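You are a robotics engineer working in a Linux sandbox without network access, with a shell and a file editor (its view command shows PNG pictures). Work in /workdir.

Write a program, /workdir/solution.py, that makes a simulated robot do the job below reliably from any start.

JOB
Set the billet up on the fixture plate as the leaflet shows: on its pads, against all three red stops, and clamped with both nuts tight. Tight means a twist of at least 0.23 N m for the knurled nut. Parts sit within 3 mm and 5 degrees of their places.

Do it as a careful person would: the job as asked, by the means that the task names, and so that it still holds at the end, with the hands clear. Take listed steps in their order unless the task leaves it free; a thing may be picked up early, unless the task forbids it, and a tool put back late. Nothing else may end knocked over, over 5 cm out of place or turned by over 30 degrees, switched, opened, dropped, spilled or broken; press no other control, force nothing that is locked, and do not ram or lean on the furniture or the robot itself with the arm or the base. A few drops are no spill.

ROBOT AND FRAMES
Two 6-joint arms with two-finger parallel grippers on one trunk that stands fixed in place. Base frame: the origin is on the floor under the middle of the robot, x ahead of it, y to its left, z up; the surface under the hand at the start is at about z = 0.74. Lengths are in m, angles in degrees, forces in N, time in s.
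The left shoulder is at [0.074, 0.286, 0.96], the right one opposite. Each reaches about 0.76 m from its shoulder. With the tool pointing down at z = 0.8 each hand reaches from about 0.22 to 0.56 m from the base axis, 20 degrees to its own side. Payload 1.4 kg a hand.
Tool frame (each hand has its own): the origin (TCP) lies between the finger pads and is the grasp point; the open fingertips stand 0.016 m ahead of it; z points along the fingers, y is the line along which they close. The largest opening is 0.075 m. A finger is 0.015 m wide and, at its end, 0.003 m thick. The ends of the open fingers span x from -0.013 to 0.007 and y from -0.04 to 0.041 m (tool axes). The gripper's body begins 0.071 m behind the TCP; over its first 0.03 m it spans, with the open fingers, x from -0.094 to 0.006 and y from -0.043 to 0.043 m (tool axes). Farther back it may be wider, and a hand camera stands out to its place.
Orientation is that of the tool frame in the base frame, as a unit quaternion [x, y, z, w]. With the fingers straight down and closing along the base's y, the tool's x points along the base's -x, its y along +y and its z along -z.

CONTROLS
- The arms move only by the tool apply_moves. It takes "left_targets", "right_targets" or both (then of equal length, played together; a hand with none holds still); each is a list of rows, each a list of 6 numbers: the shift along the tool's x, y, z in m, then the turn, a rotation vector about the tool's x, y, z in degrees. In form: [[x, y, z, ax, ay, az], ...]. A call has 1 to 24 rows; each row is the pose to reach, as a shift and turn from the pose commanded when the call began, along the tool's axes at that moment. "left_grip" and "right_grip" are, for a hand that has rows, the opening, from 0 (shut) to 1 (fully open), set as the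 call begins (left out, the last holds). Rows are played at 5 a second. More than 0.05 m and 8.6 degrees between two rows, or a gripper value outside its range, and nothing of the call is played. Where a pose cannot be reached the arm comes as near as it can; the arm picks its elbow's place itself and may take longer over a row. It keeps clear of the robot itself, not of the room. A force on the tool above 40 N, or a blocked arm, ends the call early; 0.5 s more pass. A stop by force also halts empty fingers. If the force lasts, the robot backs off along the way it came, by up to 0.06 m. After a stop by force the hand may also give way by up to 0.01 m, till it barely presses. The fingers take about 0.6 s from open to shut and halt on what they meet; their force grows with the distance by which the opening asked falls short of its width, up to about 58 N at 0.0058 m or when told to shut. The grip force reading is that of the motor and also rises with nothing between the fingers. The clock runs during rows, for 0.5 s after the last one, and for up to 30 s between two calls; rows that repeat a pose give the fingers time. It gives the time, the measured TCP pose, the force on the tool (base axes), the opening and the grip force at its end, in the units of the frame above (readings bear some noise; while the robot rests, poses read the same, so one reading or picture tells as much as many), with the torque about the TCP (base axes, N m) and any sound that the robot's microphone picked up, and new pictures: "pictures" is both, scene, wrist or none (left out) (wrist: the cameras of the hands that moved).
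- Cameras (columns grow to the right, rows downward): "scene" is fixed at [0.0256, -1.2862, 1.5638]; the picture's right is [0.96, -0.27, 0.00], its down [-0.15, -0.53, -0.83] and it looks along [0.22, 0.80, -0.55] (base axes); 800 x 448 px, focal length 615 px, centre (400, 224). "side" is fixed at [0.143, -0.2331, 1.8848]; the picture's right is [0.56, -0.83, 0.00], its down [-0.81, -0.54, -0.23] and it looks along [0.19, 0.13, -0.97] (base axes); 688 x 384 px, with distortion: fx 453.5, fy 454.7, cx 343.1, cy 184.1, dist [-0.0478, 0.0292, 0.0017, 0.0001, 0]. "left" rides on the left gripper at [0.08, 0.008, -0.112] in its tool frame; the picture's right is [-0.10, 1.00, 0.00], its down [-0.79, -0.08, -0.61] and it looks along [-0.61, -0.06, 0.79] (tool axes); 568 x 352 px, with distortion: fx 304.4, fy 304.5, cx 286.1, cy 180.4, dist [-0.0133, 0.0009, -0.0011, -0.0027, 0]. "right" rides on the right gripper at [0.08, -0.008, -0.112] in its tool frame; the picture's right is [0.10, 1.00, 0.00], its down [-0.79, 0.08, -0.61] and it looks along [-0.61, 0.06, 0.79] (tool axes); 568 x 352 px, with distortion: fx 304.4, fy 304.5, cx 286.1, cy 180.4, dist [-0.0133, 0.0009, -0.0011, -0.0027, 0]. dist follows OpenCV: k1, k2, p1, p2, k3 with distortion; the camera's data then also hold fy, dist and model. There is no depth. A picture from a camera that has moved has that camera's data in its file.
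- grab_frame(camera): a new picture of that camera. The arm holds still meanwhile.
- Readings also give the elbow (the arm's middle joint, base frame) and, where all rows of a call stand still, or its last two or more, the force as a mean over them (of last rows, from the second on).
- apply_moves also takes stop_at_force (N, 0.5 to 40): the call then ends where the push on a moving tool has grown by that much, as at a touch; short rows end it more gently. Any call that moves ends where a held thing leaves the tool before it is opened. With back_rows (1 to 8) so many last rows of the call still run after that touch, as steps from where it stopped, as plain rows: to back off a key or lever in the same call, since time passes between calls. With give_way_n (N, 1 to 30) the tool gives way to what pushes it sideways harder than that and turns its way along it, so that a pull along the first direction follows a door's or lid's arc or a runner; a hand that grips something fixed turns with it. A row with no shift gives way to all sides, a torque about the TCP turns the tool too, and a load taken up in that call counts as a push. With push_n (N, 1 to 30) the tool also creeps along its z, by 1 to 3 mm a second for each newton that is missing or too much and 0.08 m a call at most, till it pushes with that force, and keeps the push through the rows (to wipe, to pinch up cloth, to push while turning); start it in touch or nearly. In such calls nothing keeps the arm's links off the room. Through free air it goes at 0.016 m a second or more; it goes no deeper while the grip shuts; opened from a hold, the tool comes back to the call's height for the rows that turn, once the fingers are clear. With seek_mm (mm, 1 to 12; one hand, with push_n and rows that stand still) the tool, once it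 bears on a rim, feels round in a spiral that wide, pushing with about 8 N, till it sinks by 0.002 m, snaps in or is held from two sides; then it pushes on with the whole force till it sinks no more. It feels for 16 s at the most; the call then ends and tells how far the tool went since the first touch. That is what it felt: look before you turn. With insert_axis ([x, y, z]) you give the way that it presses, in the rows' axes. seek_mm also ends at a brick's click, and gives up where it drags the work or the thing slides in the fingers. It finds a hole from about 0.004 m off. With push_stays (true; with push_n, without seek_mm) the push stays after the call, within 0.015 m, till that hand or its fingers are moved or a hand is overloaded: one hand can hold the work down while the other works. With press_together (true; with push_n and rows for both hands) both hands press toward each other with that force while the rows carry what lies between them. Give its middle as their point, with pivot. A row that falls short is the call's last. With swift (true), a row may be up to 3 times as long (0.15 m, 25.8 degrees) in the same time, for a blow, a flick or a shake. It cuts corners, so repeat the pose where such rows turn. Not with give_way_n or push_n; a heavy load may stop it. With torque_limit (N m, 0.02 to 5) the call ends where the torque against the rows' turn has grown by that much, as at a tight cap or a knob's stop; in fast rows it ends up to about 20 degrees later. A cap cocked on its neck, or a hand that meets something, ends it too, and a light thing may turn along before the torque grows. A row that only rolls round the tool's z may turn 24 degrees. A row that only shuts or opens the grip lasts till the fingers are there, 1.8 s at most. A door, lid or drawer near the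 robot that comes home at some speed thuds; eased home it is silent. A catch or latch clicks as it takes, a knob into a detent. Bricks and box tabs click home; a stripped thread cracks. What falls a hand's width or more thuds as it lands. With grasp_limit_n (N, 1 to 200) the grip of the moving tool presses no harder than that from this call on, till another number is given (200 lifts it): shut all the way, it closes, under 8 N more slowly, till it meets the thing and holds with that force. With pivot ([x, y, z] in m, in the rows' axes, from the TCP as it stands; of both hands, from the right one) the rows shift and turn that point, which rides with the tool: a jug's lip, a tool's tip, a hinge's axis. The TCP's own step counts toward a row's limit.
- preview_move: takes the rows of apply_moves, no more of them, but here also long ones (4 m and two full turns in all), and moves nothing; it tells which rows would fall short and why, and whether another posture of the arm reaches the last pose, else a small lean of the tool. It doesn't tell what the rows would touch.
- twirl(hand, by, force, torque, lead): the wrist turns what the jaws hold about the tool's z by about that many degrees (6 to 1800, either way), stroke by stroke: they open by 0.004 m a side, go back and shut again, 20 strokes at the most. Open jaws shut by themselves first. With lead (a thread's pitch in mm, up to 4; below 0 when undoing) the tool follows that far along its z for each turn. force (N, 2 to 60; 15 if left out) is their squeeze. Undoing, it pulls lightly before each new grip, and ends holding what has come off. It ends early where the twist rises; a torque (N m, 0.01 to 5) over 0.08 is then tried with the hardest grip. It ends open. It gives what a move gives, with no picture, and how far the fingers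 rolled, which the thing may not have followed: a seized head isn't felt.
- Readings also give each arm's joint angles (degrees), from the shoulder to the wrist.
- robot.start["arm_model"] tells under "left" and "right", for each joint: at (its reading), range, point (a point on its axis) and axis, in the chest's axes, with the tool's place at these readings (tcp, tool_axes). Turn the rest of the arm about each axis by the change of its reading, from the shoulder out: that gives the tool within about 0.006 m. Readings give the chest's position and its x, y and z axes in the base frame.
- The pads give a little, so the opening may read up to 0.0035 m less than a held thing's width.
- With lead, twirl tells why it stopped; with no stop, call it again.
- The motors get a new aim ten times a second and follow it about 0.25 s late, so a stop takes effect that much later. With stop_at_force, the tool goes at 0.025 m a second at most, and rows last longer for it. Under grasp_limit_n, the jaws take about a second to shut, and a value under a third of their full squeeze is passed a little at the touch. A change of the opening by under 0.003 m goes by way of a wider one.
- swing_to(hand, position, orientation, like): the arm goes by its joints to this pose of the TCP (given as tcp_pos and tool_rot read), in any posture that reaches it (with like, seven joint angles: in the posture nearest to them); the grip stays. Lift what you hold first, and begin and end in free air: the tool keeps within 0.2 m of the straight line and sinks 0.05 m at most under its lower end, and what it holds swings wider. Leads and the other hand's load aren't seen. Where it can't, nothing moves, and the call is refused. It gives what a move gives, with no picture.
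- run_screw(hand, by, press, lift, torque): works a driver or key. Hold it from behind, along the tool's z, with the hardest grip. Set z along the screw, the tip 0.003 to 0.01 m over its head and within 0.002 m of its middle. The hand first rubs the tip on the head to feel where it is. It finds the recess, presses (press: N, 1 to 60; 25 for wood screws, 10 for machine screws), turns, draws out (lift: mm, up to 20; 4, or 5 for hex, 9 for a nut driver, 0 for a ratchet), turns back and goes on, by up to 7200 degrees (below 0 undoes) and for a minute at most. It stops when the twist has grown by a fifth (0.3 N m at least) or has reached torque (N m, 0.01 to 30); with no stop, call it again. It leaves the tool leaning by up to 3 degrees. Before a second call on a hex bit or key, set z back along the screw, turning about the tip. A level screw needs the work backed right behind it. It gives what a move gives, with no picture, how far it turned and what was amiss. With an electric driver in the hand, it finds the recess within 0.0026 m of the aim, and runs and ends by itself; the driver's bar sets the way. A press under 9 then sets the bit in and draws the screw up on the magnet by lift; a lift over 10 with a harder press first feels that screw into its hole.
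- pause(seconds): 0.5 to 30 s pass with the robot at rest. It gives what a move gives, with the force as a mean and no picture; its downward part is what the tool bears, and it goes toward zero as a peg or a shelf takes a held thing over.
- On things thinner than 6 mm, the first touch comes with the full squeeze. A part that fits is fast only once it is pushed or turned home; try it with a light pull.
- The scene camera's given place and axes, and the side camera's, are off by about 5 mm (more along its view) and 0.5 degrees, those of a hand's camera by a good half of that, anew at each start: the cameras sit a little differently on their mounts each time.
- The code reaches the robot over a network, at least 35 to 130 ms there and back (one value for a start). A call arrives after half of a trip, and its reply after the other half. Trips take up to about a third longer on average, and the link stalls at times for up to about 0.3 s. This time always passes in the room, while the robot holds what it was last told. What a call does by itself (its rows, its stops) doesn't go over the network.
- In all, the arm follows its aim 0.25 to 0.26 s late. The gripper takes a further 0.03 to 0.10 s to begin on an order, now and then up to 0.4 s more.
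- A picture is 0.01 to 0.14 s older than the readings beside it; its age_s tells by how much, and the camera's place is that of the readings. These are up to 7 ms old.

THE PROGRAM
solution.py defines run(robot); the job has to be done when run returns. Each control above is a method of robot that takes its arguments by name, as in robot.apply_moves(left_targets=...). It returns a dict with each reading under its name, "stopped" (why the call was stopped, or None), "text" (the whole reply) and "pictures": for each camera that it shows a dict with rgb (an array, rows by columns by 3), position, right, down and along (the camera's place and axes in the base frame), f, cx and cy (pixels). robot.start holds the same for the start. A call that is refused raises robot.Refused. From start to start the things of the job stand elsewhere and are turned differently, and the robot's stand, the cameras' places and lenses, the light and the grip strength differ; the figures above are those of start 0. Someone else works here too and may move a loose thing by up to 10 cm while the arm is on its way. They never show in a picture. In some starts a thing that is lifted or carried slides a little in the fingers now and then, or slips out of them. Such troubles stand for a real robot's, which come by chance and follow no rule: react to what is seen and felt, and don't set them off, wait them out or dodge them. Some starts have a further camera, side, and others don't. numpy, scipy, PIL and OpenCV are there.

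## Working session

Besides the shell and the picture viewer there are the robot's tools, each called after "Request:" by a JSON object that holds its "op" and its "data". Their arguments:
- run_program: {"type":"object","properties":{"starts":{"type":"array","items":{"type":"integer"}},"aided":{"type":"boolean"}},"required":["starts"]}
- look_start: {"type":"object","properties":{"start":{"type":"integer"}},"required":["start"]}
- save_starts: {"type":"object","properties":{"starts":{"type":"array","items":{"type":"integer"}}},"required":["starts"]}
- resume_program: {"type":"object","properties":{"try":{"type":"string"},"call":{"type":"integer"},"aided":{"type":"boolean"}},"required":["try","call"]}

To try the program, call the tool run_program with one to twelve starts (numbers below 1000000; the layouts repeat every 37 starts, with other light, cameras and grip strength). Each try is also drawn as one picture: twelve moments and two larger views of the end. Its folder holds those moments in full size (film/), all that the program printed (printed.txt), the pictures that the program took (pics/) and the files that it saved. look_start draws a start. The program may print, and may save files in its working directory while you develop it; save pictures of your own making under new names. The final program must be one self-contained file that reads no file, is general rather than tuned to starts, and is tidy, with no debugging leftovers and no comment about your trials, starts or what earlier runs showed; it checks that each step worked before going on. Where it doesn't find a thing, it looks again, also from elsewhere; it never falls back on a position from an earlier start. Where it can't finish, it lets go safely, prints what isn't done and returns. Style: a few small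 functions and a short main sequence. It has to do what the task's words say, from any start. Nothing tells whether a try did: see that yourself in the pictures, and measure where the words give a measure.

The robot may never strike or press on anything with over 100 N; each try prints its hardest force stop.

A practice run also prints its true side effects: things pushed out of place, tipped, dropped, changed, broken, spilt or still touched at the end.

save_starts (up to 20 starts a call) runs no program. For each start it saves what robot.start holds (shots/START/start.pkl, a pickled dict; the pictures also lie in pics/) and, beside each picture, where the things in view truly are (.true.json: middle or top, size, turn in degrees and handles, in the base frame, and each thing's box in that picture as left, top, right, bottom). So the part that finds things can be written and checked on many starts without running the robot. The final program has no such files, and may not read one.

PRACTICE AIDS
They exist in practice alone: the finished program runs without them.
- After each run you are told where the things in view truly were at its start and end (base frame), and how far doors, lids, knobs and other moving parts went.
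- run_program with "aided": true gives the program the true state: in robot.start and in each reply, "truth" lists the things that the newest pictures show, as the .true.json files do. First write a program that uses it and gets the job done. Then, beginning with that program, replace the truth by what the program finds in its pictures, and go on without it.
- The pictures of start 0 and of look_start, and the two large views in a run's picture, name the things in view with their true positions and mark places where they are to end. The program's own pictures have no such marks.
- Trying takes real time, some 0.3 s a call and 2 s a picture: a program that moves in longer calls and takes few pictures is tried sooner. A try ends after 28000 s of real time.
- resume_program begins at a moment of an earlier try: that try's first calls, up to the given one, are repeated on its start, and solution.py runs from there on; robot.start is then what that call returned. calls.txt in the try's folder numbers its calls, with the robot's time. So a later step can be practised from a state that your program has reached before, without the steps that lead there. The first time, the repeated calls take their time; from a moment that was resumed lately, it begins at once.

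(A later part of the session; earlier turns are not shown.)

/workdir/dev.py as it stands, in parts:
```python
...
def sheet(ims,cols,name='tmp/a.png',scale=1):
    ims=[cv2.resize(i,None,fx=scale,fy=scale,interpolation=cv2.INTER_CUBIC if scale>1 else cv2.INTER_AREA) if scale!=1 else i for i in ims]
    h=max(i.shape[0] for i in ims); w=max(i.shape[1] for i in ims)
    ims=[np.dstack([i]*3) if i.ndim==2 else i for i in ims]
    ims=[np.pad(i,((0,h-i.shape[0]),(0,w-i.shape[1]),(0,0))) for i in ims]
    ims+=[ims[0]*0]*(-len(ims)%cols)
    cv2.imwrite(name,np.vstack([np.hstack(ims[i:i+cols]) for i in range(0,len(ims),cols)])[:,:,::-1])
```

View /workdir/tmp/a.png

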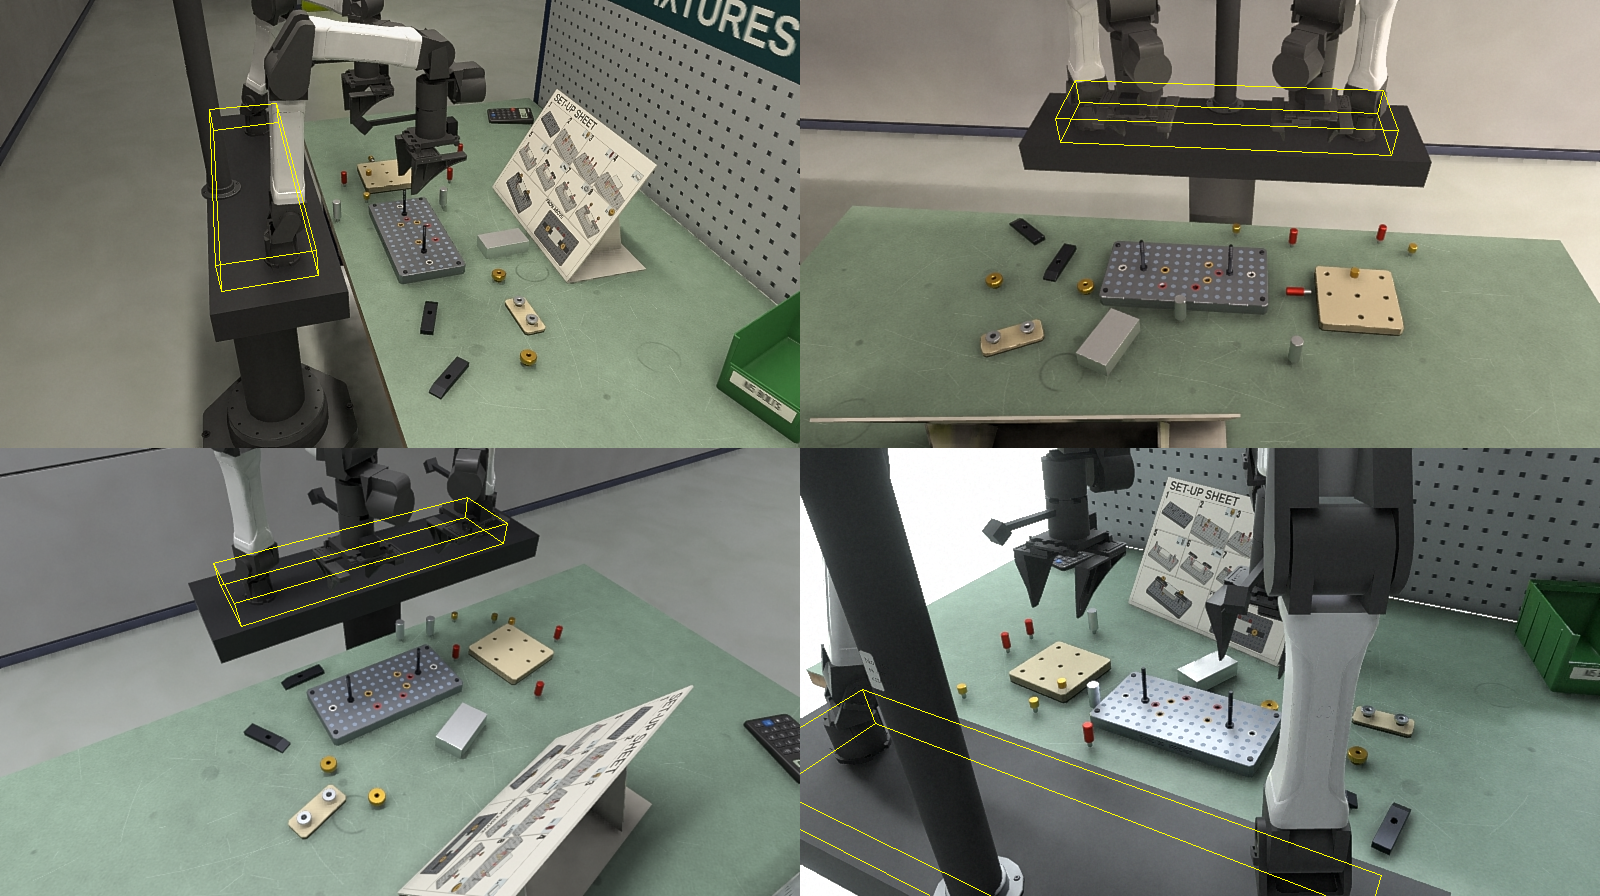

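```bash
cd /workdir && ls && ls src runs && cat src/a_geom.py
```

```text
an1.py
an2.py
an3.py
an4.py
an5.py
an6.py
dev.py
fit0.py
fit1.py
fit2.py
kin0.py
lib0.py
pics
plate0.py
runs
shots
solution.py
src
start0
t1.py
tmp
runs:
002_start1
004_start0
005_start0
006_start0
006_start37
006_start74
007_start0
008_start13
008_start2
008_start23
008_start7

src:
a_geom.py
b_view.py
x_basic.py
import itertools

import cv2
import numpy as np
from scipy.optimize import least_squares
from scipy.spatial.transform import Rotation

# ---------------------------------------------------------------- geometry

UP = np.array([0.0, 0.0, 1.0])


def turn(axis, degrees):
    """Rotation matrix about the x, y or z axis."""
    c, s = np.cos(np.radians(degrees)), np.sin(np.radians(degrees))
    i, j = {"x": (1, 2), "y": (2, 0), "z": (0, 1)}[axis]
    m = np.eye(3)
    m[i, i], m[i, j], m[j, i], m[j, j] = c, -s, s, c
    return m


def pose(position=(0, 0, 0), rotation=np.eye(3)):
    m = np.eye(4)
    m[:3, :3], m[:3, 3] = rotation, position
    return m


def twist(v):
    """Pose from a shift (m) and a rotation vector (degrees)."""
    return pose(v[:3], cv2.Rodrigues(np.radians(v[3:6]))[0])


def untwist(m):
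    return np.r_[m[:3, 3], Rotation.from_matrix(m[:3, :3]).as_rotvec(degrees=True)]


def inv(m):
    return pose(-m[:3, :3].T @ m[:3, 3], m[:3, :3].T)


def apply(m, points):
    return np.asarray(points, float) @ m[:3, :3].T + m[:3, 3]


def raised(m, height):
    return pose(UP * height) @ m


def heading(v):
    return np.degrees(np.arctan2(v[1], v[0]))


def wrap(degrees):
    return (degrees + 180) % 360 - 180


def pointing(yaw, pitch=0.0, roll=0.0):
    """Tool axes: fingers down, the camera facing `yaw`, the fingertips swung ahead by `pitch`."""
    return turn("z", yaw) @ turn("x", roll) @ turn("y", 180 - pitch)


# ---------------------------------------------------------------- arm kinematics

UPPER_ARM, FOREARM, ELBOW_BEND = 0.264, np.hypot(0.245, 0.06), np.degrees(np.arctan2(0.06, 0.245))
WRIST, HAND = 0.0736, np.array([0.044, 0.0, 0.1665])
JOINT_LOW = np.array([-140, -80, 6, -85, -85, -114])
JOINT_HIGH = np.array([140, 115, 165, 86, 85, 114])


def forward(base, q):
    """Tool pose at the joint angles q."""
    slope = np.radians([q[1], q[1] + q[2] - ELBOW_BEND, q[1] + q[2] + q[3]])
    links = np.array([UPPER_ARM, FOREARM, WRIST])
    wrist = base + turn("z", q[0]) @ [0.02 + links @ np.sin(slope), 0, links @ np.cos(slope)]
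    axes = turn("z", q[0]) @ turn("y", q[1] + q[2] + q[3]) @ turn("x", q[4]) @ turn("z", q[5])
    return pose(wrist + axes @ HAND, axes)


def inverse(base, tool):
    """Joint angles for a tool pose; the elbow's angle falls under its range when out of reach."""
    wrist = tool[:3, 3] - tool[:3, :3] @ HAND - base
    swing = heading(wrist)
    axes = turn("z", -swing) @ tool[:3, :3]
    slope = np.arctan2(axes[0, 2], axes[2, 2]) % (2 * np.pi)
    out = np.hypot(*wrist[:2]) - 0.02 - WRIST * np.sin(slope)
    up = wrist[2] - WRIST * np.cos(slope)
    cosine = (out**2 + up**2 - UPPER_ARM**2 - FOREARM**2) / (2 * UPPER_ARM * FOREARM)
    bend = np.arccos(np.clip(cosine, -1, 1))
    lift = np.degrees(np.arctan2(out, up) - np.arctan2(FOREARM * np.sin(bend), UPPER_ARM + FOREARM * np.cos(bend)))
    elbow = np.degrees(bend) + ELBOW_BEND - 1000 * max(cosine - 1, 0)
    return np.array([swing, lift, elbow, np.degrees(slope) - lift - elbow,
                     -np.degrees(np.arcsin(axes[1, 2])), heading(axes[1, 1::-1])])
```

```bash
cd /workdir && cat src/b_view.py src/x_basic.py dev.py
```

```text
# ---------------------------------------------------------------- pictures and the plate

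TABLE, PLATE_TOP, PITCH = 0.74, 0.76, 0.02
PAD_HOLES = [(0.0, -0.04), (0.02, 0.04), (-0.02, 0.04)]
STOP_HOLES = [(0.04, -0.04), (0.04, 0.02), (0.0, 0.06)]
HEEL_HOLES = [(0.0, -0.12), (0.0, 0.12)]
STUDS = [(0.0, -0.08), (0.0, 0.08)]
BOLTS = list(itertools.product((-0.06, 0.06), (-0.14, 0.14)))
GRID = [(round(i * PITCH, 2), round(j * PITCH, 2)) for i in range(-3, 4) for j in range(-7, 8)]
PLUGS = np.array([p for p in GRID if p not in PAD_HOLES + STOP_HOLES + HEEL_HOLES + STUDS + BOLTS])


def blur(image, sigma):
    return cv2.GaussianBlur(image, (0, 0), sigma)


class View:
    """One undistorted picture with the pose of its camera."""

    def __init__(self, picture):
        self.lens = np.array([[picture["f"], 0, picture["cx"]], [0, picture.get("fy", picture["f"]), picture["cy"]], [0, 0, 1.0]])
        self.rgb = cv2.undistort(np.ascontiguousarray(picture["rgb"]), self.lens, np.array(picture.get("dist", np.zeros(5)), float))
        axes = Rotation.from_matrix(np.transpose([picture["right"], picture["down"], picture["along"]]))
        self.pose = pose(picture["position"], axes.as_matrix())
        red, green, blue = cv2.split(np.log(self.rgb.astype(np.float32) + 12))
        self.light, self.green, self.warm = (red + green + blue) / 3, green - (red + blue) / 2, red - blue

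    def project(self, points, camera=None):
        local = apply(inv(self.pose if camera is None else camera), points) @ self.lens.T
        return local[..., :2] / np.maximum(local[..., 2:], 1e-3)

    def at_height(self, pixels, z):
        """Where the rays through these pixels meet the level z."""
        rays = np.insert(np.asarray(pixels, float), 2, 1, axis=-1) @ np.linalg.inv(self.lens).T @ self.pose[:3, :3].T
        return self.pose[:3, 3] + rays * (z - self.pose[2, 3]) / np.minimum(rays[..., 2:], -1e-3)

    def flat(self, image, frame, half, step, camera=None):
        """The image as it lies on the x-y plane of `frame`; NaN where the camera does not see it."""
        m = inv(self.pose if camera is None else camera) @ frame
        warp = self.lens @ m[:3, [1, 0, 3]] @ [[step, 0, -half[1]], [0, step, -half[0]], [0, 0, 1]]
        rows, columns = (round(2 * h / step) + 1 for h in half)
        out = cv2.warpPerspective(image, warp, (columns, rows), flags=cv2.INTER_LINEAR | cv2.WARP_INVERSE_MAP, borderValue=np.nan)
        out[warp[2, 0] * np.arange(columns) + warp[2, 1] * np.arange(rows)[:, None] + warp[2, 2] < 0.01] = np.nan
        return out


def guess_plate(view):
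    """Rough pose of the plate from its pattern of plugs and rings, and how well that matched."""
    step, centre, half = 0.002, np.array([0.42, -0.05, PLATE_TOP]), np.array([0.26, 0.36])
    warm = np.nan_to_num(view.flat(view.warm, pose(centre), half, step))
    warm = np.clip(blur(warm, 1.5) - blur(warm, 5), -0.1, 0.3)
    found = []
    for yaw in range(-24, 25, 3):
        pattern = np.zeros((121, 181), np.float32)
        for points, value, radius in ((PLUGS, -0.15, 2), (PAD_HOLES + STOP_HOLES, 1, 4)):
            for x, y in np.array(points) @ turn("z", yaw)[:2, :2].T / step:
                cv2.circle(pattern, (round(y) + 90, round(x) + 60), radius, value, -1)
        match = cv2.filter2D(warm, -1, blur(pattern, 1.5) - blur(pattern, 5))
        spot = np.array(np.unravel_index(match.argmax(), match.shape)) * step - half
        found.append((match.max(), pose(centre + [*spot, 0], turn("z", yaw))))
    return max(found, key=lambda f: f[0])


def find_plugs(view, plate, camera, search):
    """The blue plugs seen within `search` of where they are expected: their places and pixels."""
    step, half = 0.0005, np.array([0.08, 0.16])
    cold = -view.flat(view.warm, plate, half, step, camera)
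    radius = np.hypot(*np.mgrid[-16:17, -16:17]) * step
    disc, area = np.clip((0.00475 - radius) / step, 0, 1), 1.0 * (radius < 0.008)
    rim = area * (radius > 0.005)
    hidden = cv2.filter2D(np.isnan(cold).astype(np.float32), -1, area) > 0.5
    cold = blur(np.nan_to_num(cold), 1.5)
    match = cv2.filter2D(cold, -1, disc / disc.sum() - rim / rim.sum())
    mean, square = (cv2.filter2D(c, -1, area / area.sum()) for c in (cold, cold**2))
    clean = ~hidden & (match > 0.03) & (match**2 > 2.5 * (square - mean**2))
    n, places, seen = round(search / step), [], []
    for plug in PLUGS:
        i, j = np.round((plug + half) / step).astype(int)
        window = match[i - n:i + n + 1, j - n:j + n + 1]
        a, b = np.unravel_index(window.argmax(), window.shape)
        if 0 < a < 2 * n and 0 < b < 2 * n and clean[i + a - n, j + b - n]:
            peak = [(s[0] - s[2]) / (2 * (s[0] - 2 * s[1] + s[2]) - 1e-9) for s in (window[a - 1:a + 2, b], window[a, b - 1:b + 2])]
            places.append([*plug, 0])
            seen.append([*(plug + (np.array([a, b]) - n + peak) * step), 0])
    places, seen = (apply(plate, np.reshape(p, (-1, 3))) for p in (places, seen))
    return places, view.project(seen, camera)


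def sight_plate(view, plate, searches=(0.006, 0.003), doubt=(0.003, 0.5)):
    """The camera's pose as the plate's plugs tell it, and their number; (None, 0) with too few."""
    pivot = pose([0, 0, 0.14])
    moved = lambda v: view.pose @ pivot @ twist(v) @ inv(pivot)
    change, scale = np.zeros(6), np.repeat(doubt, 3)
    for search in searches:
        places, pixels = find_plugs(view, plate, moved(change), search)
        if len(places) < 6:
            return None, 0
        for noise in (1.5, 0.3):
            fit = least_squares(lambda v: np.r_[(view.project(places, moved(v)) - pixels).ravel() / noise, v / scale],
                                change, loss="cauchy", x_scale=scale, ftol=1e-4)
            change = fit.x
    good = np.sum(np.hypot(*fit.fun[:-6].reshape(-1, 2).T) < 2.5)
    return (moved(change), good) if good >= max(6, 0.7 * len(places)) else (None, 0)
import pickle
np.set_printoptions(precision=4, suppress=True, linewidth=200)
LOG=[]
def log(tag, r=None, **kw):
    d=dict(r or {}); d['tag']=tag; d.update(kw); LOG.append(d)
def dump(): pickle.dump(LOG, open('log.pkl','wb'))
class RawArm:
    def __init__(s, robot, side):
        s.robot,s.side=robot,side; s.base=np.array([.06,.3 if side=='left' else -.3,.96]); s.note(robot.start); s.aim=s.read
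    def note(s,r):
        s.reply=r; s.read=pose(r[s.side+'_tcp_pos'],Rotation.from_quat(r[s.side+'_tool_rot']).as_matrix()); s.q=inverse(s.base,s.read); return r
    def ok(s,T):
        q=inverse(s.base,T); return np.all(q>JOINT_LOW)&np.all(q<JOINT_HIGH)
    def play(s,poses,grip=None,**kw):
        for i in range(0,len(poses),20):
            rows=[untwist(inv(s.aim)@p).tolist() for p in poses[i:i+20]]
            o=dict(kw) if i+20>=len(poses) else {}
            if grip is not None: o[s.side+'_grip']=grip
            r=s.note(s.robot.apply_moves(**{s.side+'_targets':rows},**o)); s.aim=poses[i:i+20][-1]
            if r['stopped'] or 'out of reach' in r['text']:
                s.aim=s.read; s.short=True; break
        return r
    def go(s,T,hold=0,**kw):
        a,b=inverse(s.base,s.aim),inverse(s.base,T); z=min(s.aim[2,3],T[2,3])
        for n in range(1,80):
            ps=[forward(s.base,a+(b-a)*k/n) for k in range(n+1)]
            ps=[raised(p,z-p[2,3]) if p[2,3]<z and s.ok(raised(p,z-p[2,3])) else p for p in ps]
            d=np.array([untwist(inv(p)@q) for p,q in zip(ps,ps[1:])])
            if np.linalg.norm(d[:,:3],axis=1).max()<.045 and np.linalg.norm(d[:,3:],axis=1).max()<8: break
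        return s.play(ps[1:]+[T]*hold,**kw)
    def line(s,T,n,hold=0,**kw):
        d=untwist(inv(s.aim)@T)
        return s.play([s.aim@twist(d*(k+1)/n) for k in range(n)]+[T]*hold,**kw)
PLATES={(0.558, -0.233): (0.366, -0.166), (0.539, -0.073): (0.37, -0.142), (0.605, -0.152): (0.458, -0.044), (0.553, -0.13): (0.368, -0.086), (0.548, -0.061): (0.372, -0.022), (0.583, -0.164): (0.424, -0.054), (0.475, 0.105): (0.322, -0.048), (0.469, -0.236): (0.326, -0.148), (0.568, -0.003): (0.416, -0.044), (0.609, -0.029): (0.414, -0.06), (0.614, -0.16): (0.43, -0.01), (0.607, -0.031): (0.43, 0.014), (0.62, 0.034): (0.434, 0.018), (0.523, 0.008): (0.368, 0.0), (0.493, -0.283): (0.37, -0.128), (0.524, -0.081): (0.372, -0.104), (0.533, -0.265): (0.366, -0.098), (0.601, -0.17): (0.41, -0.104), (0.55, -0.106): (0.364, -0.006), (0.548, -0.083): (0.37, -0.102), (0.566, -0.203): (0.424, -0.062), (0.539, -0.147): (0.372, -0.05), (0.601, -0.002): (0.412, -0.048), (0.651, -0.076): (0.522, -0.106), (0.6, 0.062): (0.418, 0.002), (0.565, 0.027): (0.424, 0.006), (0.588, -0.164): (0.414, -0.116), (0.618, -0.137): (0.476, -0.106), (0.674, -0.026): (0.522, -0.04), (0.605, -0.128): (0.474, -0.044), (0.533, 0.098): (0.378, -0.006), (0.684, -0.111): (0.526, -0.052), (0.523, -0.128): (0.358, -0.15), (0.564, -0.067): (0.424, -0.004), (0.509, 0.016): (0.376, 0.014), (0.578, 0.063): (0.418, 0.004), (0.583, 0.084): (0.408, -0.09)}
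def plate_hint(robot):
    b=[t for t in robot.start['truth'] if t['name']=='flat billet'][0]['centre']
    return np.array(PLATES[(b[0],b[1])])
import numpy as np, cv2, pickle, glob, json
from scipy.spatial.transform import Rotation as Rot
np.set_printoptions(precision=4, suppress=True, linewidth=200)
def load(p): return pickle.load(open(p,'rb'))
def Kd(pic): return np.array([[pic['f'],0,pic['cx']],[0,pic.get('fy',pic['f']),pic['cy']],[0,0,1.]]), np.array(pic.get('dist',np.zeros(5)),float)
def campose(pic):
    R=np.array([pic['right'],pic['down'],pic['along']]).T
    u,_,v=np.linalg.svd(R)
    return np.array(pic['position']),u@v
def proj(pic,P,pose=None):
    p,R=pose or campose(pic)
    K,d=Kd(pic)
    return cv2.projectPoints((np.asarray(P,float).reshape(-1,3)-p)@R,np.zeros(3),np.zeros(3),K,d)[0].reshape(-1,2)
def bird(pic,z,xs,ys,pose=None):
    X,Y=np.meshgrid(xs,ys,indexing='ij')
    uv=proj(pic,np.c_[X.ravel(),Y.ravel(),np.full(X.size,z)],pose).reshape(*X.shape,2).astype(np.float32)
    return cv2.remap(pic['rgb'],uv[...,0],uv[...,1],cv2.INTER_CUBIC)
def sheet(ims,cols,name='tmp/a.png',scale=1):
    ims=[cv2.resize(i,None,fx=scale,fy=scale,interpolation=cv2.INTER_CUBIC if scale>1 else cv2.INTER_AREA) if scale!=1 else i for i in ims]
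    h=max(i.shape[0] for i in ims); w=max(i.shape[1] for i in ims)
    ims=[np.dstack([i]*3) if i.ndim==2 else i for i in ims]
    ims=[np.pad(i,((0,h-i.shape[0]),(0,w-i.shape[1]),(0,0))) for i in ims]
    ims+=[ims[0]*0]*(-len(ims)%cols)
    cv2.imwrite(name,np.vstack([np.hstack(ims[i:i+cols]) for i in range(0,len(ims),cols)])[:,:,::-1])
```

View /workdir/start0/pics/000_scene.png

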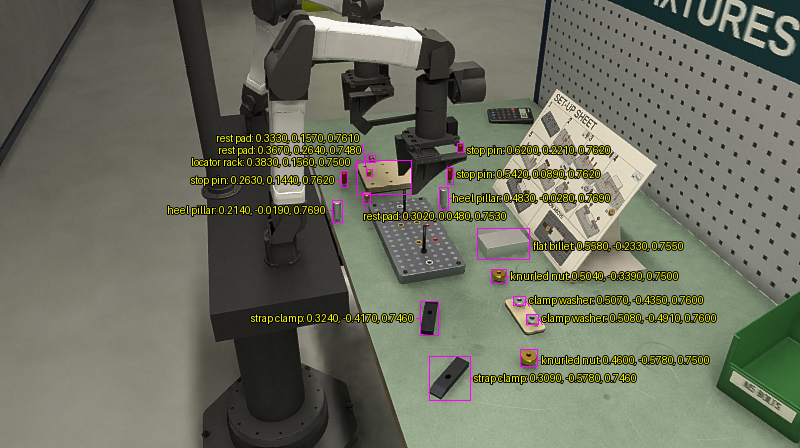

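```bash
cd /workdir && ls runs/005_start0/pics runs/004_start0/pics | head -80; cat fit1.py; cat an5.py; cat solution.py | tail -50; cat shots/0/pics/000_scene.true.json | head -c 2500
```

```text
runs/004_start0/pics:
000_left.json
000_left.png
000_right.json
000_right.png
000_scene.json
000_scene.png
000_side.json
000_side.png
001_right.json
001_right.png
002_right.json
002_right.png
003_right.json
003_right.png
004_right.json
004_right.png
006_right.json
006_right.png
007_right.json
007_right.png

runs/005_start0/pics:
000_left.json
000_left.png
000_right.json
000_right.png
000_scene.json
000_scene.png
000_side.json
000_side.png
003_right.json
003_right.png
005_right.json
005_right.png
006_right.json
006_right.png
007_right.json
007_right.png
008_right.json
008_right.png
009_right.json
009_right.png
011_right.json
011_right.png
012_right.json
012_right.png
014_right.json
014_right.png
016_right.json
016_right.png
017_right.json
017_right.png
018_right.json
018_right.png
019_right.json
019_right.png
021_right.json
021_right.png
022_left.json
022_left.png
023_left.json
023_left.png
024_left.json
024_left.png
026_left.json
026_left.png
027_left.json
027_left.png
import sys,time,pickle
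for f in ('a_geom','b_view'): exec(open(f'src/{f}.py').read())
from dev import load
np.set_printoptions(precision=2,suppress=True,linewidth=220)
import kin0
def grav(q):
    J=np.array([q[0],q[1],q[2],q[3],q[4]+90,q[5]])
    p,R,Js=kin0.chain(J,-1)
    ms=[(1,1.5,(Js[1][0]+Js[2][0])/2),(2,1.0,(Js[2][0]+Js[3][0])/2),(3,.47,Js[3][0]+R[:,2]*.05),(4,.4,Js[4][0]+R[:,2]*.03),(5,.7,Js[4][0]+R@[.0,0,.08])]
    return np.array([sum(m*np.cross(c-Js[i][0],[0,0,-9.8])@Js[i][1] for k,m,c in ms if k>=i) for i in range(6)])
def jac(b,q,piv):
    T=forward(b,q); J=[]
    for i in range(6):
        d=np.zeros(6); d[i]=1e-3; T2=forward(b,q+d)
        J.append(np.r_[(apply(T2@inv(T),piv)-piv)*1000,Rotation.from_matrix(T2[:3,:3]@T[:3,:3].T).as_rotvec(degrees=True)]*1e3)
    return np.array(J).T
def prep(st):
    D=[];prev={}
    for s,T,cam,rel,n,aim in load(f'tmp/cal{st}.pkl'):
        b=np.array([.06,.3 if s=='left' else -.3,.96]); q=inverse(b,T)
        D.append(dict(s=s,b=b,q=q,T=T,cam=cam,rel=rel,g=grav(q),dq=np.sign(q-prev.get(s,q)),lag=q-inverse(b,aim))); prev[s]=q
    return D
FE={'off':lambda d:np.ones(6),'g':lambda d:d['g'],'sg':lambda d:np.tanh(d['g']/.05),'dq':lambda d:d['dq'],'lin':lambda d:np.radians(d['q']-[0,40,60,50,0,0]),
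    's1':lambda d:np.sin(np.radians(d['q'])),'c1':lambda d:np.cos(np.radians(d['q'])),'s2':lambda d:np.sin(2*np.radians(d['q'])),'c2':lambda d:np.cos(2*np.radians(d['q']))}
def fit(D,fe,verbose=False):
    n=6+6*len(fe); x=np.r_[.4,-.05,0,0,np.zeros(2*n)]; W=np.array([1,1,1,4,4,4.])
    F=[np.array([FE[f](d) for f in fe]) for d in D]
    pri=np.r_[0,0,0,300,np.tile(np.r_[[.15]*3,[1.5]*3,np.repeat([.1 if f=='off' else .4 for f in fe],6)],2)]
    w=np.ones(len(D))
    for it in range(5):
        A=[];r=[]
        P=pose([x[0],x[1],.76+x[3]],turn('z',x[2]))
        for d,f in zip(D,F):
            o=4+(n if d['s']=='left' else 0); v=x[o:o+n]
            q=d['q']+(v[6:].reshape(-1,6)*f).sum(0)
            T=forward(d['b'],q); C=T@inv(d['T'])@d['cam']; C=pose(T[:3,:3]@v[:3]/1000)@C@twist(np.r_[0,0,0,v[3:6]])
            M=P@d['rel']; pc,pm=apply(C,[0,0,.14]),apply(M,[0,0,.14])
            r.append(np.r_[(pc-pm)*1000,Rotation.from_matrix(C[:3,:3]@M[:3,:3].T).as_rotvec(degrees=True)])
            a=np.zeros((6,len(x))); J=jac(d['b'],q,pc)
            a[0,0]=a[1,1]=a[2,3]=-1000; a[:3,2]=-np.cross(UP,pm-P[:3,3])*1000*np.pi/180; a[5,2]=-1
            a[:3,o:o+3]=T[:3,:3]; a[3:,o+3:o+6]=C[:3,:3]; a[:3,o+3:o+6]=np.cross(C[:3,:3].T,pc-C[:3,3]).T*1000*np.pi/180
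            a[:,o+6:o+n]=np.hstack([J*ff for ff in f]); A.append(a)
        r=np.array(r);A=np.array(A)
        if it>1: w=1/np.sqrt(1+(np.linalg.norm(r*W,axis=1)/4)**2)
        x=x-np.linalg.lstsq(np.vstack([(A*W[:,None]*w[:,None,None]).reshape(-1,len(x)),np.diag(pri)]),np.r_[(r*W*w[:,None]).ravel(),pri*x],rcond=None)[0]
    good=np.linalg.norm(r*W,axis=1)<12
    print('  ',fe,'out',(~good).sum(),'rms',r[good].std(0),'plate',(x[:4]*[1000,1000,1,1000]))
    if verbose:
        for o in (4,4+n): print('      mount',x[o:o+6],*[f'\n         {f} {v}' for f,v in zip(fe,x[o+6:o+n].reshape(-1,6))])
    return x,r
if __name__=='__main__':
  for st in (2,7,23,13):
    D=prep(st); print(st)
    fit(D,['off'],False)
    for fe in (['off','g'],['off','lin'],['off','sg'],['off','g','sg'],['off','g','sg','dq'],['off','g','sg','dq','s1','c1'],['off','g','sg','dq','s2','c2']): fit(D,fe,st in(2,23) and fe==['off','g','sg','dq'])
from fit1 import *
M=load('tmp/fingers.pkl')
def tri(K,C,a,b):
    def f(p):
        L=apply(inv(C),[[p[0],-p[1],p[2]],[p[0],p[1],p[2]]])@K.T
        return (L[:,:2]/L[:,2:]-[a,b]).ravel()
    s=least_squares(f,[0,.04,0]); return s.x*1000,s.fun
def apexes(light,K,C,op=.075):
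    out=[]
    for sg in (-1,1):
        L=apply(inv(C),[[.004,sg*(op/2+.001),.016],[0.004,sg*(op/2+.004),-.02]])@K.T; uv=L[:,:2]/L[:,2:]
        u,v=uv[0].round().astype(int); w=cv2.resize(light[v-24:v+24,u-24:u+24],None,fx=4,fy=4,interpolation=cv2.INTER_CUBIC)
        lo,hi=np.percentile(w,5),np.percentile(w,70)
        pts=np.argwhere(w<(lo+hi)/2)[:,::-1]; pts=(pts+.5)/4-.5+[u-24,v-24]
        d=(uv[0]-uv[1])/np.linalg.norm(uv[0]-uv[1]); t=pts@d
        out.append(pts[t>t.max()-2].mean(0))
    return out
def tips(K,C,a,b,half=.0387):
    def f(m):
        L=apply(inv(pose(m)@C),[[0,-half,0],[0,half,0]])@K.T
        return (L[:,:2]/L[:,2:]-[a,b]).ravel()
    s=least_squares(f,[0,0,0]); return -s.x*1000,s.fun
if __name__=='__main__':
  m,C,K=M[2,'left']; C=pose([.0035,-.0026,-.003])@C
  for n,a,b in (('A',(513,126),(893,93)),('B',(530,168),(882,143)),('C',(452,211),(967,171)),('D',(245,414),(1172,330)),('F',(397,403),(1034,365))):
    g=lambda p:(np.array(p)+.5)/2.4-.5+[0,100]
    print(n,*tri(K,C,g(a),g(b)))
  for (st,s),(m,C,K) in M.items():
    print(st,s,*tips(K,C,*apexes(m.mean(2).astype(np.float32),K,C)))
  A={'left':[],'right':[]}
  for i in range(37):
    r=load(f'shots/{i}/start.pkl')
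    for s in A:
        v=View(r['pictures'][s]); C=inv(pose(r[s+'_tcp_pos'],Rotation.from_quat(r[s+'_tool_rot']).as_matrix()))@v.pose
        x,e=tips(v.lens,C,*apexes(v.rgb.mean(2).astype(np.float32),v.lens,C))
        if np.abs(e).max()<1 and np.linalg.norm(x-[4,0,16])<12: A[s].append(x)
  for s in A: print(s,len(A[s]),np.mean(A[s],0),np.std(A[s],0))
        s.robot,s.side=robot,side; s.base=np.array([.06,.3 if side=='left' else -.3,.96]); s.note(robot.start); s.aim=s.read
    def note(s,r):
        s.reply=r; s.read=pose(r[s.side+'_tcp_pos'],Rotation.from_quat(r[s.side+'_tool_rot']).as_matrix()); s.q=inverse(s.base,s.read); return r
    def ok(s,T):
        q=inverse(s.base,T); return np.all(q>JOINT_LOW)&np.all(q<JOINT_HIGH)
    def play(s,poses,grip=None,**kw):
        for i in range(0,len(poses),20):
            rows=[untwist(inv(s.aim)@p).tolist() for p in poses[i:i+20]]
            o=dict(kw) if i+20>=len(poses) else {}
            if grip is not None: o[s.side+'_grip']=grip
            r=s.note(s.robot.apply_moves(**{s.side+'_targets':rows},**o)); s.aim=poses[i:i+20][-1]
            if r['stopped'] or 'out of reach' in r['text']:
                s.aim=s.read; s.short=True; break
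        return r
    def go(s,T,hold=0,**kw):
        a,b=inverse(s.base,s.aim),inverse(s.base,T); z=min(s.aim[2,3],T[2,3])
        for n in range(1,80):
            ps=[forward(s.base,a+(b-a)*k/n) for k in range(n+1)]
            ps=[raised(p,z-p[2,3]) if p[2,3]<z and s.ok(raised(p,z-p[2,3])) else p for p in ps]
            d=np.array([untwist(inv(p)@q) for p,q in zip(ps,ps[1:])])
            if np.linalg.norm(d[:,:3],axis=1).max()<.045 and np.linalg.norm(d[:,3:],axis=1).max()<8: break
        return s.play(ps[1:]+[T]*hold,**kw)
    def line(s,T,n,hold=0,**kw):
        d=untwist(inv(s.aim)@T)
        return s.play([s.aim@twist(d*(k+1)/n) for k in range(n)]+[T]*hold,**kw)
PLATES={(0.558, -0.233): (0.366, -0.166), (0.539, -0.073): (0.37, -0.142), (0.605, -0.152): (0.458, -0.044), (0.553, -0.13): (0.368, -0.086), (0.548, -0.061): (0.372, -0.022), (0.583, -0.164): (0.424, -0.054), (0.475, 0.105): (0.322, -0.048), (0.469, -0.236): (0.326, -0.148), (0.568, -0.003): (0.416, -0.044), (0.609, -0.029): (0.414, -0.06), (0.614, -0.16): (0.43, -0.01), (0.607, -0.031): (0.43, 0.014), (0.62, 0.034): (0.434, 0.018), (0.523, 0.008): (0.368, 0.0), (0.493, -0.283): (0.37, -0.128), (0.524, -0.081): (0.372, -0.104), (0.533, -0.265): (0.366, -0.098), (0.601, -0.17): (0.41, -0.104), (0.55, -0.106): (0.364, -0.006), (0.548, -0.083): (0.37, -0.102), (0.566, -0.203): (0.424, -0.062), (0.539, -0.147): (0.372, -0.05), (0.601, -0.002): (0.412, -0.048), (0.651, -0.076): (0.522, -0.106), (0.6, 0.062): (0.418, 0.002), (0.565, 0.027): (0.424, 0.006), (0.588, -0.164): (0.414, -0.116), (0.618, -0.137): (0.476, -0.106), (0.674, -0.026): (0.522, -0.04), (0.605, -0.128): (0.474, -0.044), (0.533, 0.098): (0.378, -0.006), (0.684, -0.111): (0.526, -0.052), (0.523, -0.128): (0.358, -0.15), (0.564, -0.067): (0.424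, -0.004), (0.509, 0.016): (0.376, 0.014), (0.578, 0.063): (0.418, 0.004), (0.583, 0.084): (0.408, -0.09)}
def plate_hint(robot):
    b=[t for t in robot.start['truth'] if t['name']=='flat billet'][0]['centre']
    return np.array(PLATES[(b[0],b[1])])
def run(robot):
    arms=[RawArm(robot,s) for s in ('right','left')]
    c=plate_hint(robot); rng=np.random.default_rng(2)
    park=lambda A: A.go(pose([.25,A.base[1]*1.4,1.0],pointing(0,10)))
    for A in arms: park(A)
    log('start',robot.start)
    for A in arms:
        n=0
        while n<36:
            az=heading(np.r_[c,0]-A.base)
            R=pointing(az+rng.uniform(-100,100),rng.uniform(-35,45),rng.uniform(-15,15))
            cam=R@[-0.08,0,0.112]; look=R@[-0.35,0,0.93]
            camz=rng.uniform(.93,1.12)
            aim=np.r_[c+rng.uniform(-1,1,2)*[.04,.08],.76]
            p=aim-look*(camz-.76)/-look[2]+cam
            T=pose(p,R)
            if not A.ok(T) or p[2]<.89 or p[0]<.24 or p[0]>c[0]+.17 or apply(T,[.08,0,-.112])[0]<.18 or look[2]>-.55 or apply(T,[-.094,0,-.071])[2]<.88 or apply(T,[-.094,0,-.071])[0]>c[0]+.25: continue
            A.short=False
            r=A.go(T,hold=1,pictures='wrist'); log(A.side,r,aim=T,short=A.short); n+=1
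        park(A)
    dump()
{"time_s": 0.0, "things": [{"name": "rest pad", "centre": [0.367, 0.264, 0.748], "size": [0.016, 0.016, 0.027], "yaw": -175.0, "tilt": 90, "foot_top_z": [0.737, 0.759], "box": [368, 155, 375, 162]}, {"name": "rest pad", "centre": [0.333, 0.157, 0.761], "size": [0.016, 0.016, 0.027], "yaw": -91.0, "tilt": 0, "foot_top_z": [0.747, 0.774], "box": [366, 169, 372, 176]}, {"name": "rest pad", "centre": [0.302, 0.048, 0.753], "size": [0.016, 0.016, 0.027], "yaw": 120.0, "tilt": 0, "foot_top_z": [0.74, 0.767], "box": [363, 192, 370, 203]}, {"name": "stop pin", "centre": [0.263, 0.144, 0.762], "size": [0.016, 0.016, 0.045], "yaw": -88.0, "tilt": 0, "foot_top_z": [0.74, 0.785], "box": [341, 171, 347, 187]}, {"name": "stop pin", "centre": [0.542, 0.089, 0.762], "size": [0.016, 0.016, 0.045], "yaw": 56.0, "tilt": 0, "foot_top_z": [0.74, 0.785], "box": [447, 167, 453, 184]}, {"name": "stop pin", "centre": [0.62, 0.221, 0.762], "size": [0.016, 0.016, 0.045], "yaw": -27.0, "tilt": 0, "foot_top_z": [0.74, 0.785], "box": [457, 143, 463, 152]}, {"name": "heel pillar", "centre": [0.483, -0.028, 0.769], "size": [0.02, 0.02, 0.057], "yaw": -129.0, "tilt": 0, "foot_top_z": [0.74, 0.797], "box": [439, 187, 448, 209]}, {"name": "heel pillar", "centre": [0.214, -0.019, 0.769], "size": [0.02, 0.02, 0.057], "yaw": 44.0, "tilt": 0, "foot_top_z": [0.74, 0.797], "box": [332, 200, 342, 222]}, {"name": "flat billet", "centre": [0.558, -0.233, 0.755], "size": [0.104, 0.056, 0.03], "yaw": 1.0, "tilt": 0, "foot_top_z": [0.74, 0.77], "box": [477, 228, 529, 259]}, {"name": "strap clamp", "centre": [0.324, -0.417, 0.746], "size": [0.094, 0.026, 0.012], "yaw": -114.0, "tilt": 0, "foot_top_z": [0.74, 0.752], "box": [420, 301, 438, 335]}, {"name": "clamp washer", "centre": [0.507, -0.435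, 0.76], "size": [0.024, 0.023, 0.005], "yaw": -89.0, "tilt": 0, "foot_top_z": [0.758, 0.763], "box": [513, 296, 525, 305]}, {"name": "strap clamp", "centre": [0.309, -0.578, 0.746], "size": [0.094, 0.026, 0.012], "yaw": 39.0, "tilt": 0, "foot_top_z": [0.74, 0.752], "box": [429, 356, 470, 400]}, {"name": "clamp washer", "centre": [0.508, -0.491, 0.76], "size": [0.024, 0.023, 0.005], "yaw": -89.0, "tilt": 0, "foot_top_z": [0.758, 0.763], "box": [526, 314, 538, 324]}, {"name": "knurled nut", "centre": [0.504, -0.339, 0.75], "size": [0.03, 0.029, 0.02], "yaw": -50.0, "tilt": 0, "foot_top_z": [0.74, 0.76], "box": [491, 269, 506, 283]}, {"name": "knurled nut", "centre": [0.46, -0.578, 0.75], "size": [0.03, 0.029, 0.02]
```

```bash
cd /workdir && python -c "
from dev import *
fs=sorted(glob.glob('runs/005_start0/pics/0*_[rl]*.png'))[2:]
ims=[cv2.imread(f)[:,:,::-1] for f in fs]
sheet(ims[:12],3,'tmp/a.png')
sheet(ims[12:],3,'tmp/b.png')
print(fs)
"
```

```text
['runs/005_start0/pics/003_right.png', 'runs/005_start0/pics/005_right.png', 'runs/005_start0/pics/006_right.png', 'runs/005_start0/pics/007_right.png', 'runs/005_start0/pics/008_right.png', 'runs/005_start0/pics/009_right.png', 'runs/005_start0/pics/011_right.png', 'runs/005_start0/pics/012_right.png', 'runs/005_start0/pics/014_right.png', 'runs/005_start0/pics/016_right.png', 'runs/005_start0/pics/017_right.png', 'runs/005_start0/pics/018_right.png', 'runs/005_start0/pics/019_right.png', 'runs/005_start0/pics/021_right.png', 'runs/005_start0/pics/022_left.png', 'runs/005_start0/pics/023_left.png', 'runs/005_start0/pics/024_left.png', 'runs/005_start0/pics/026_left.png', 'runs/005_start0/pics/027_left.png']
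```

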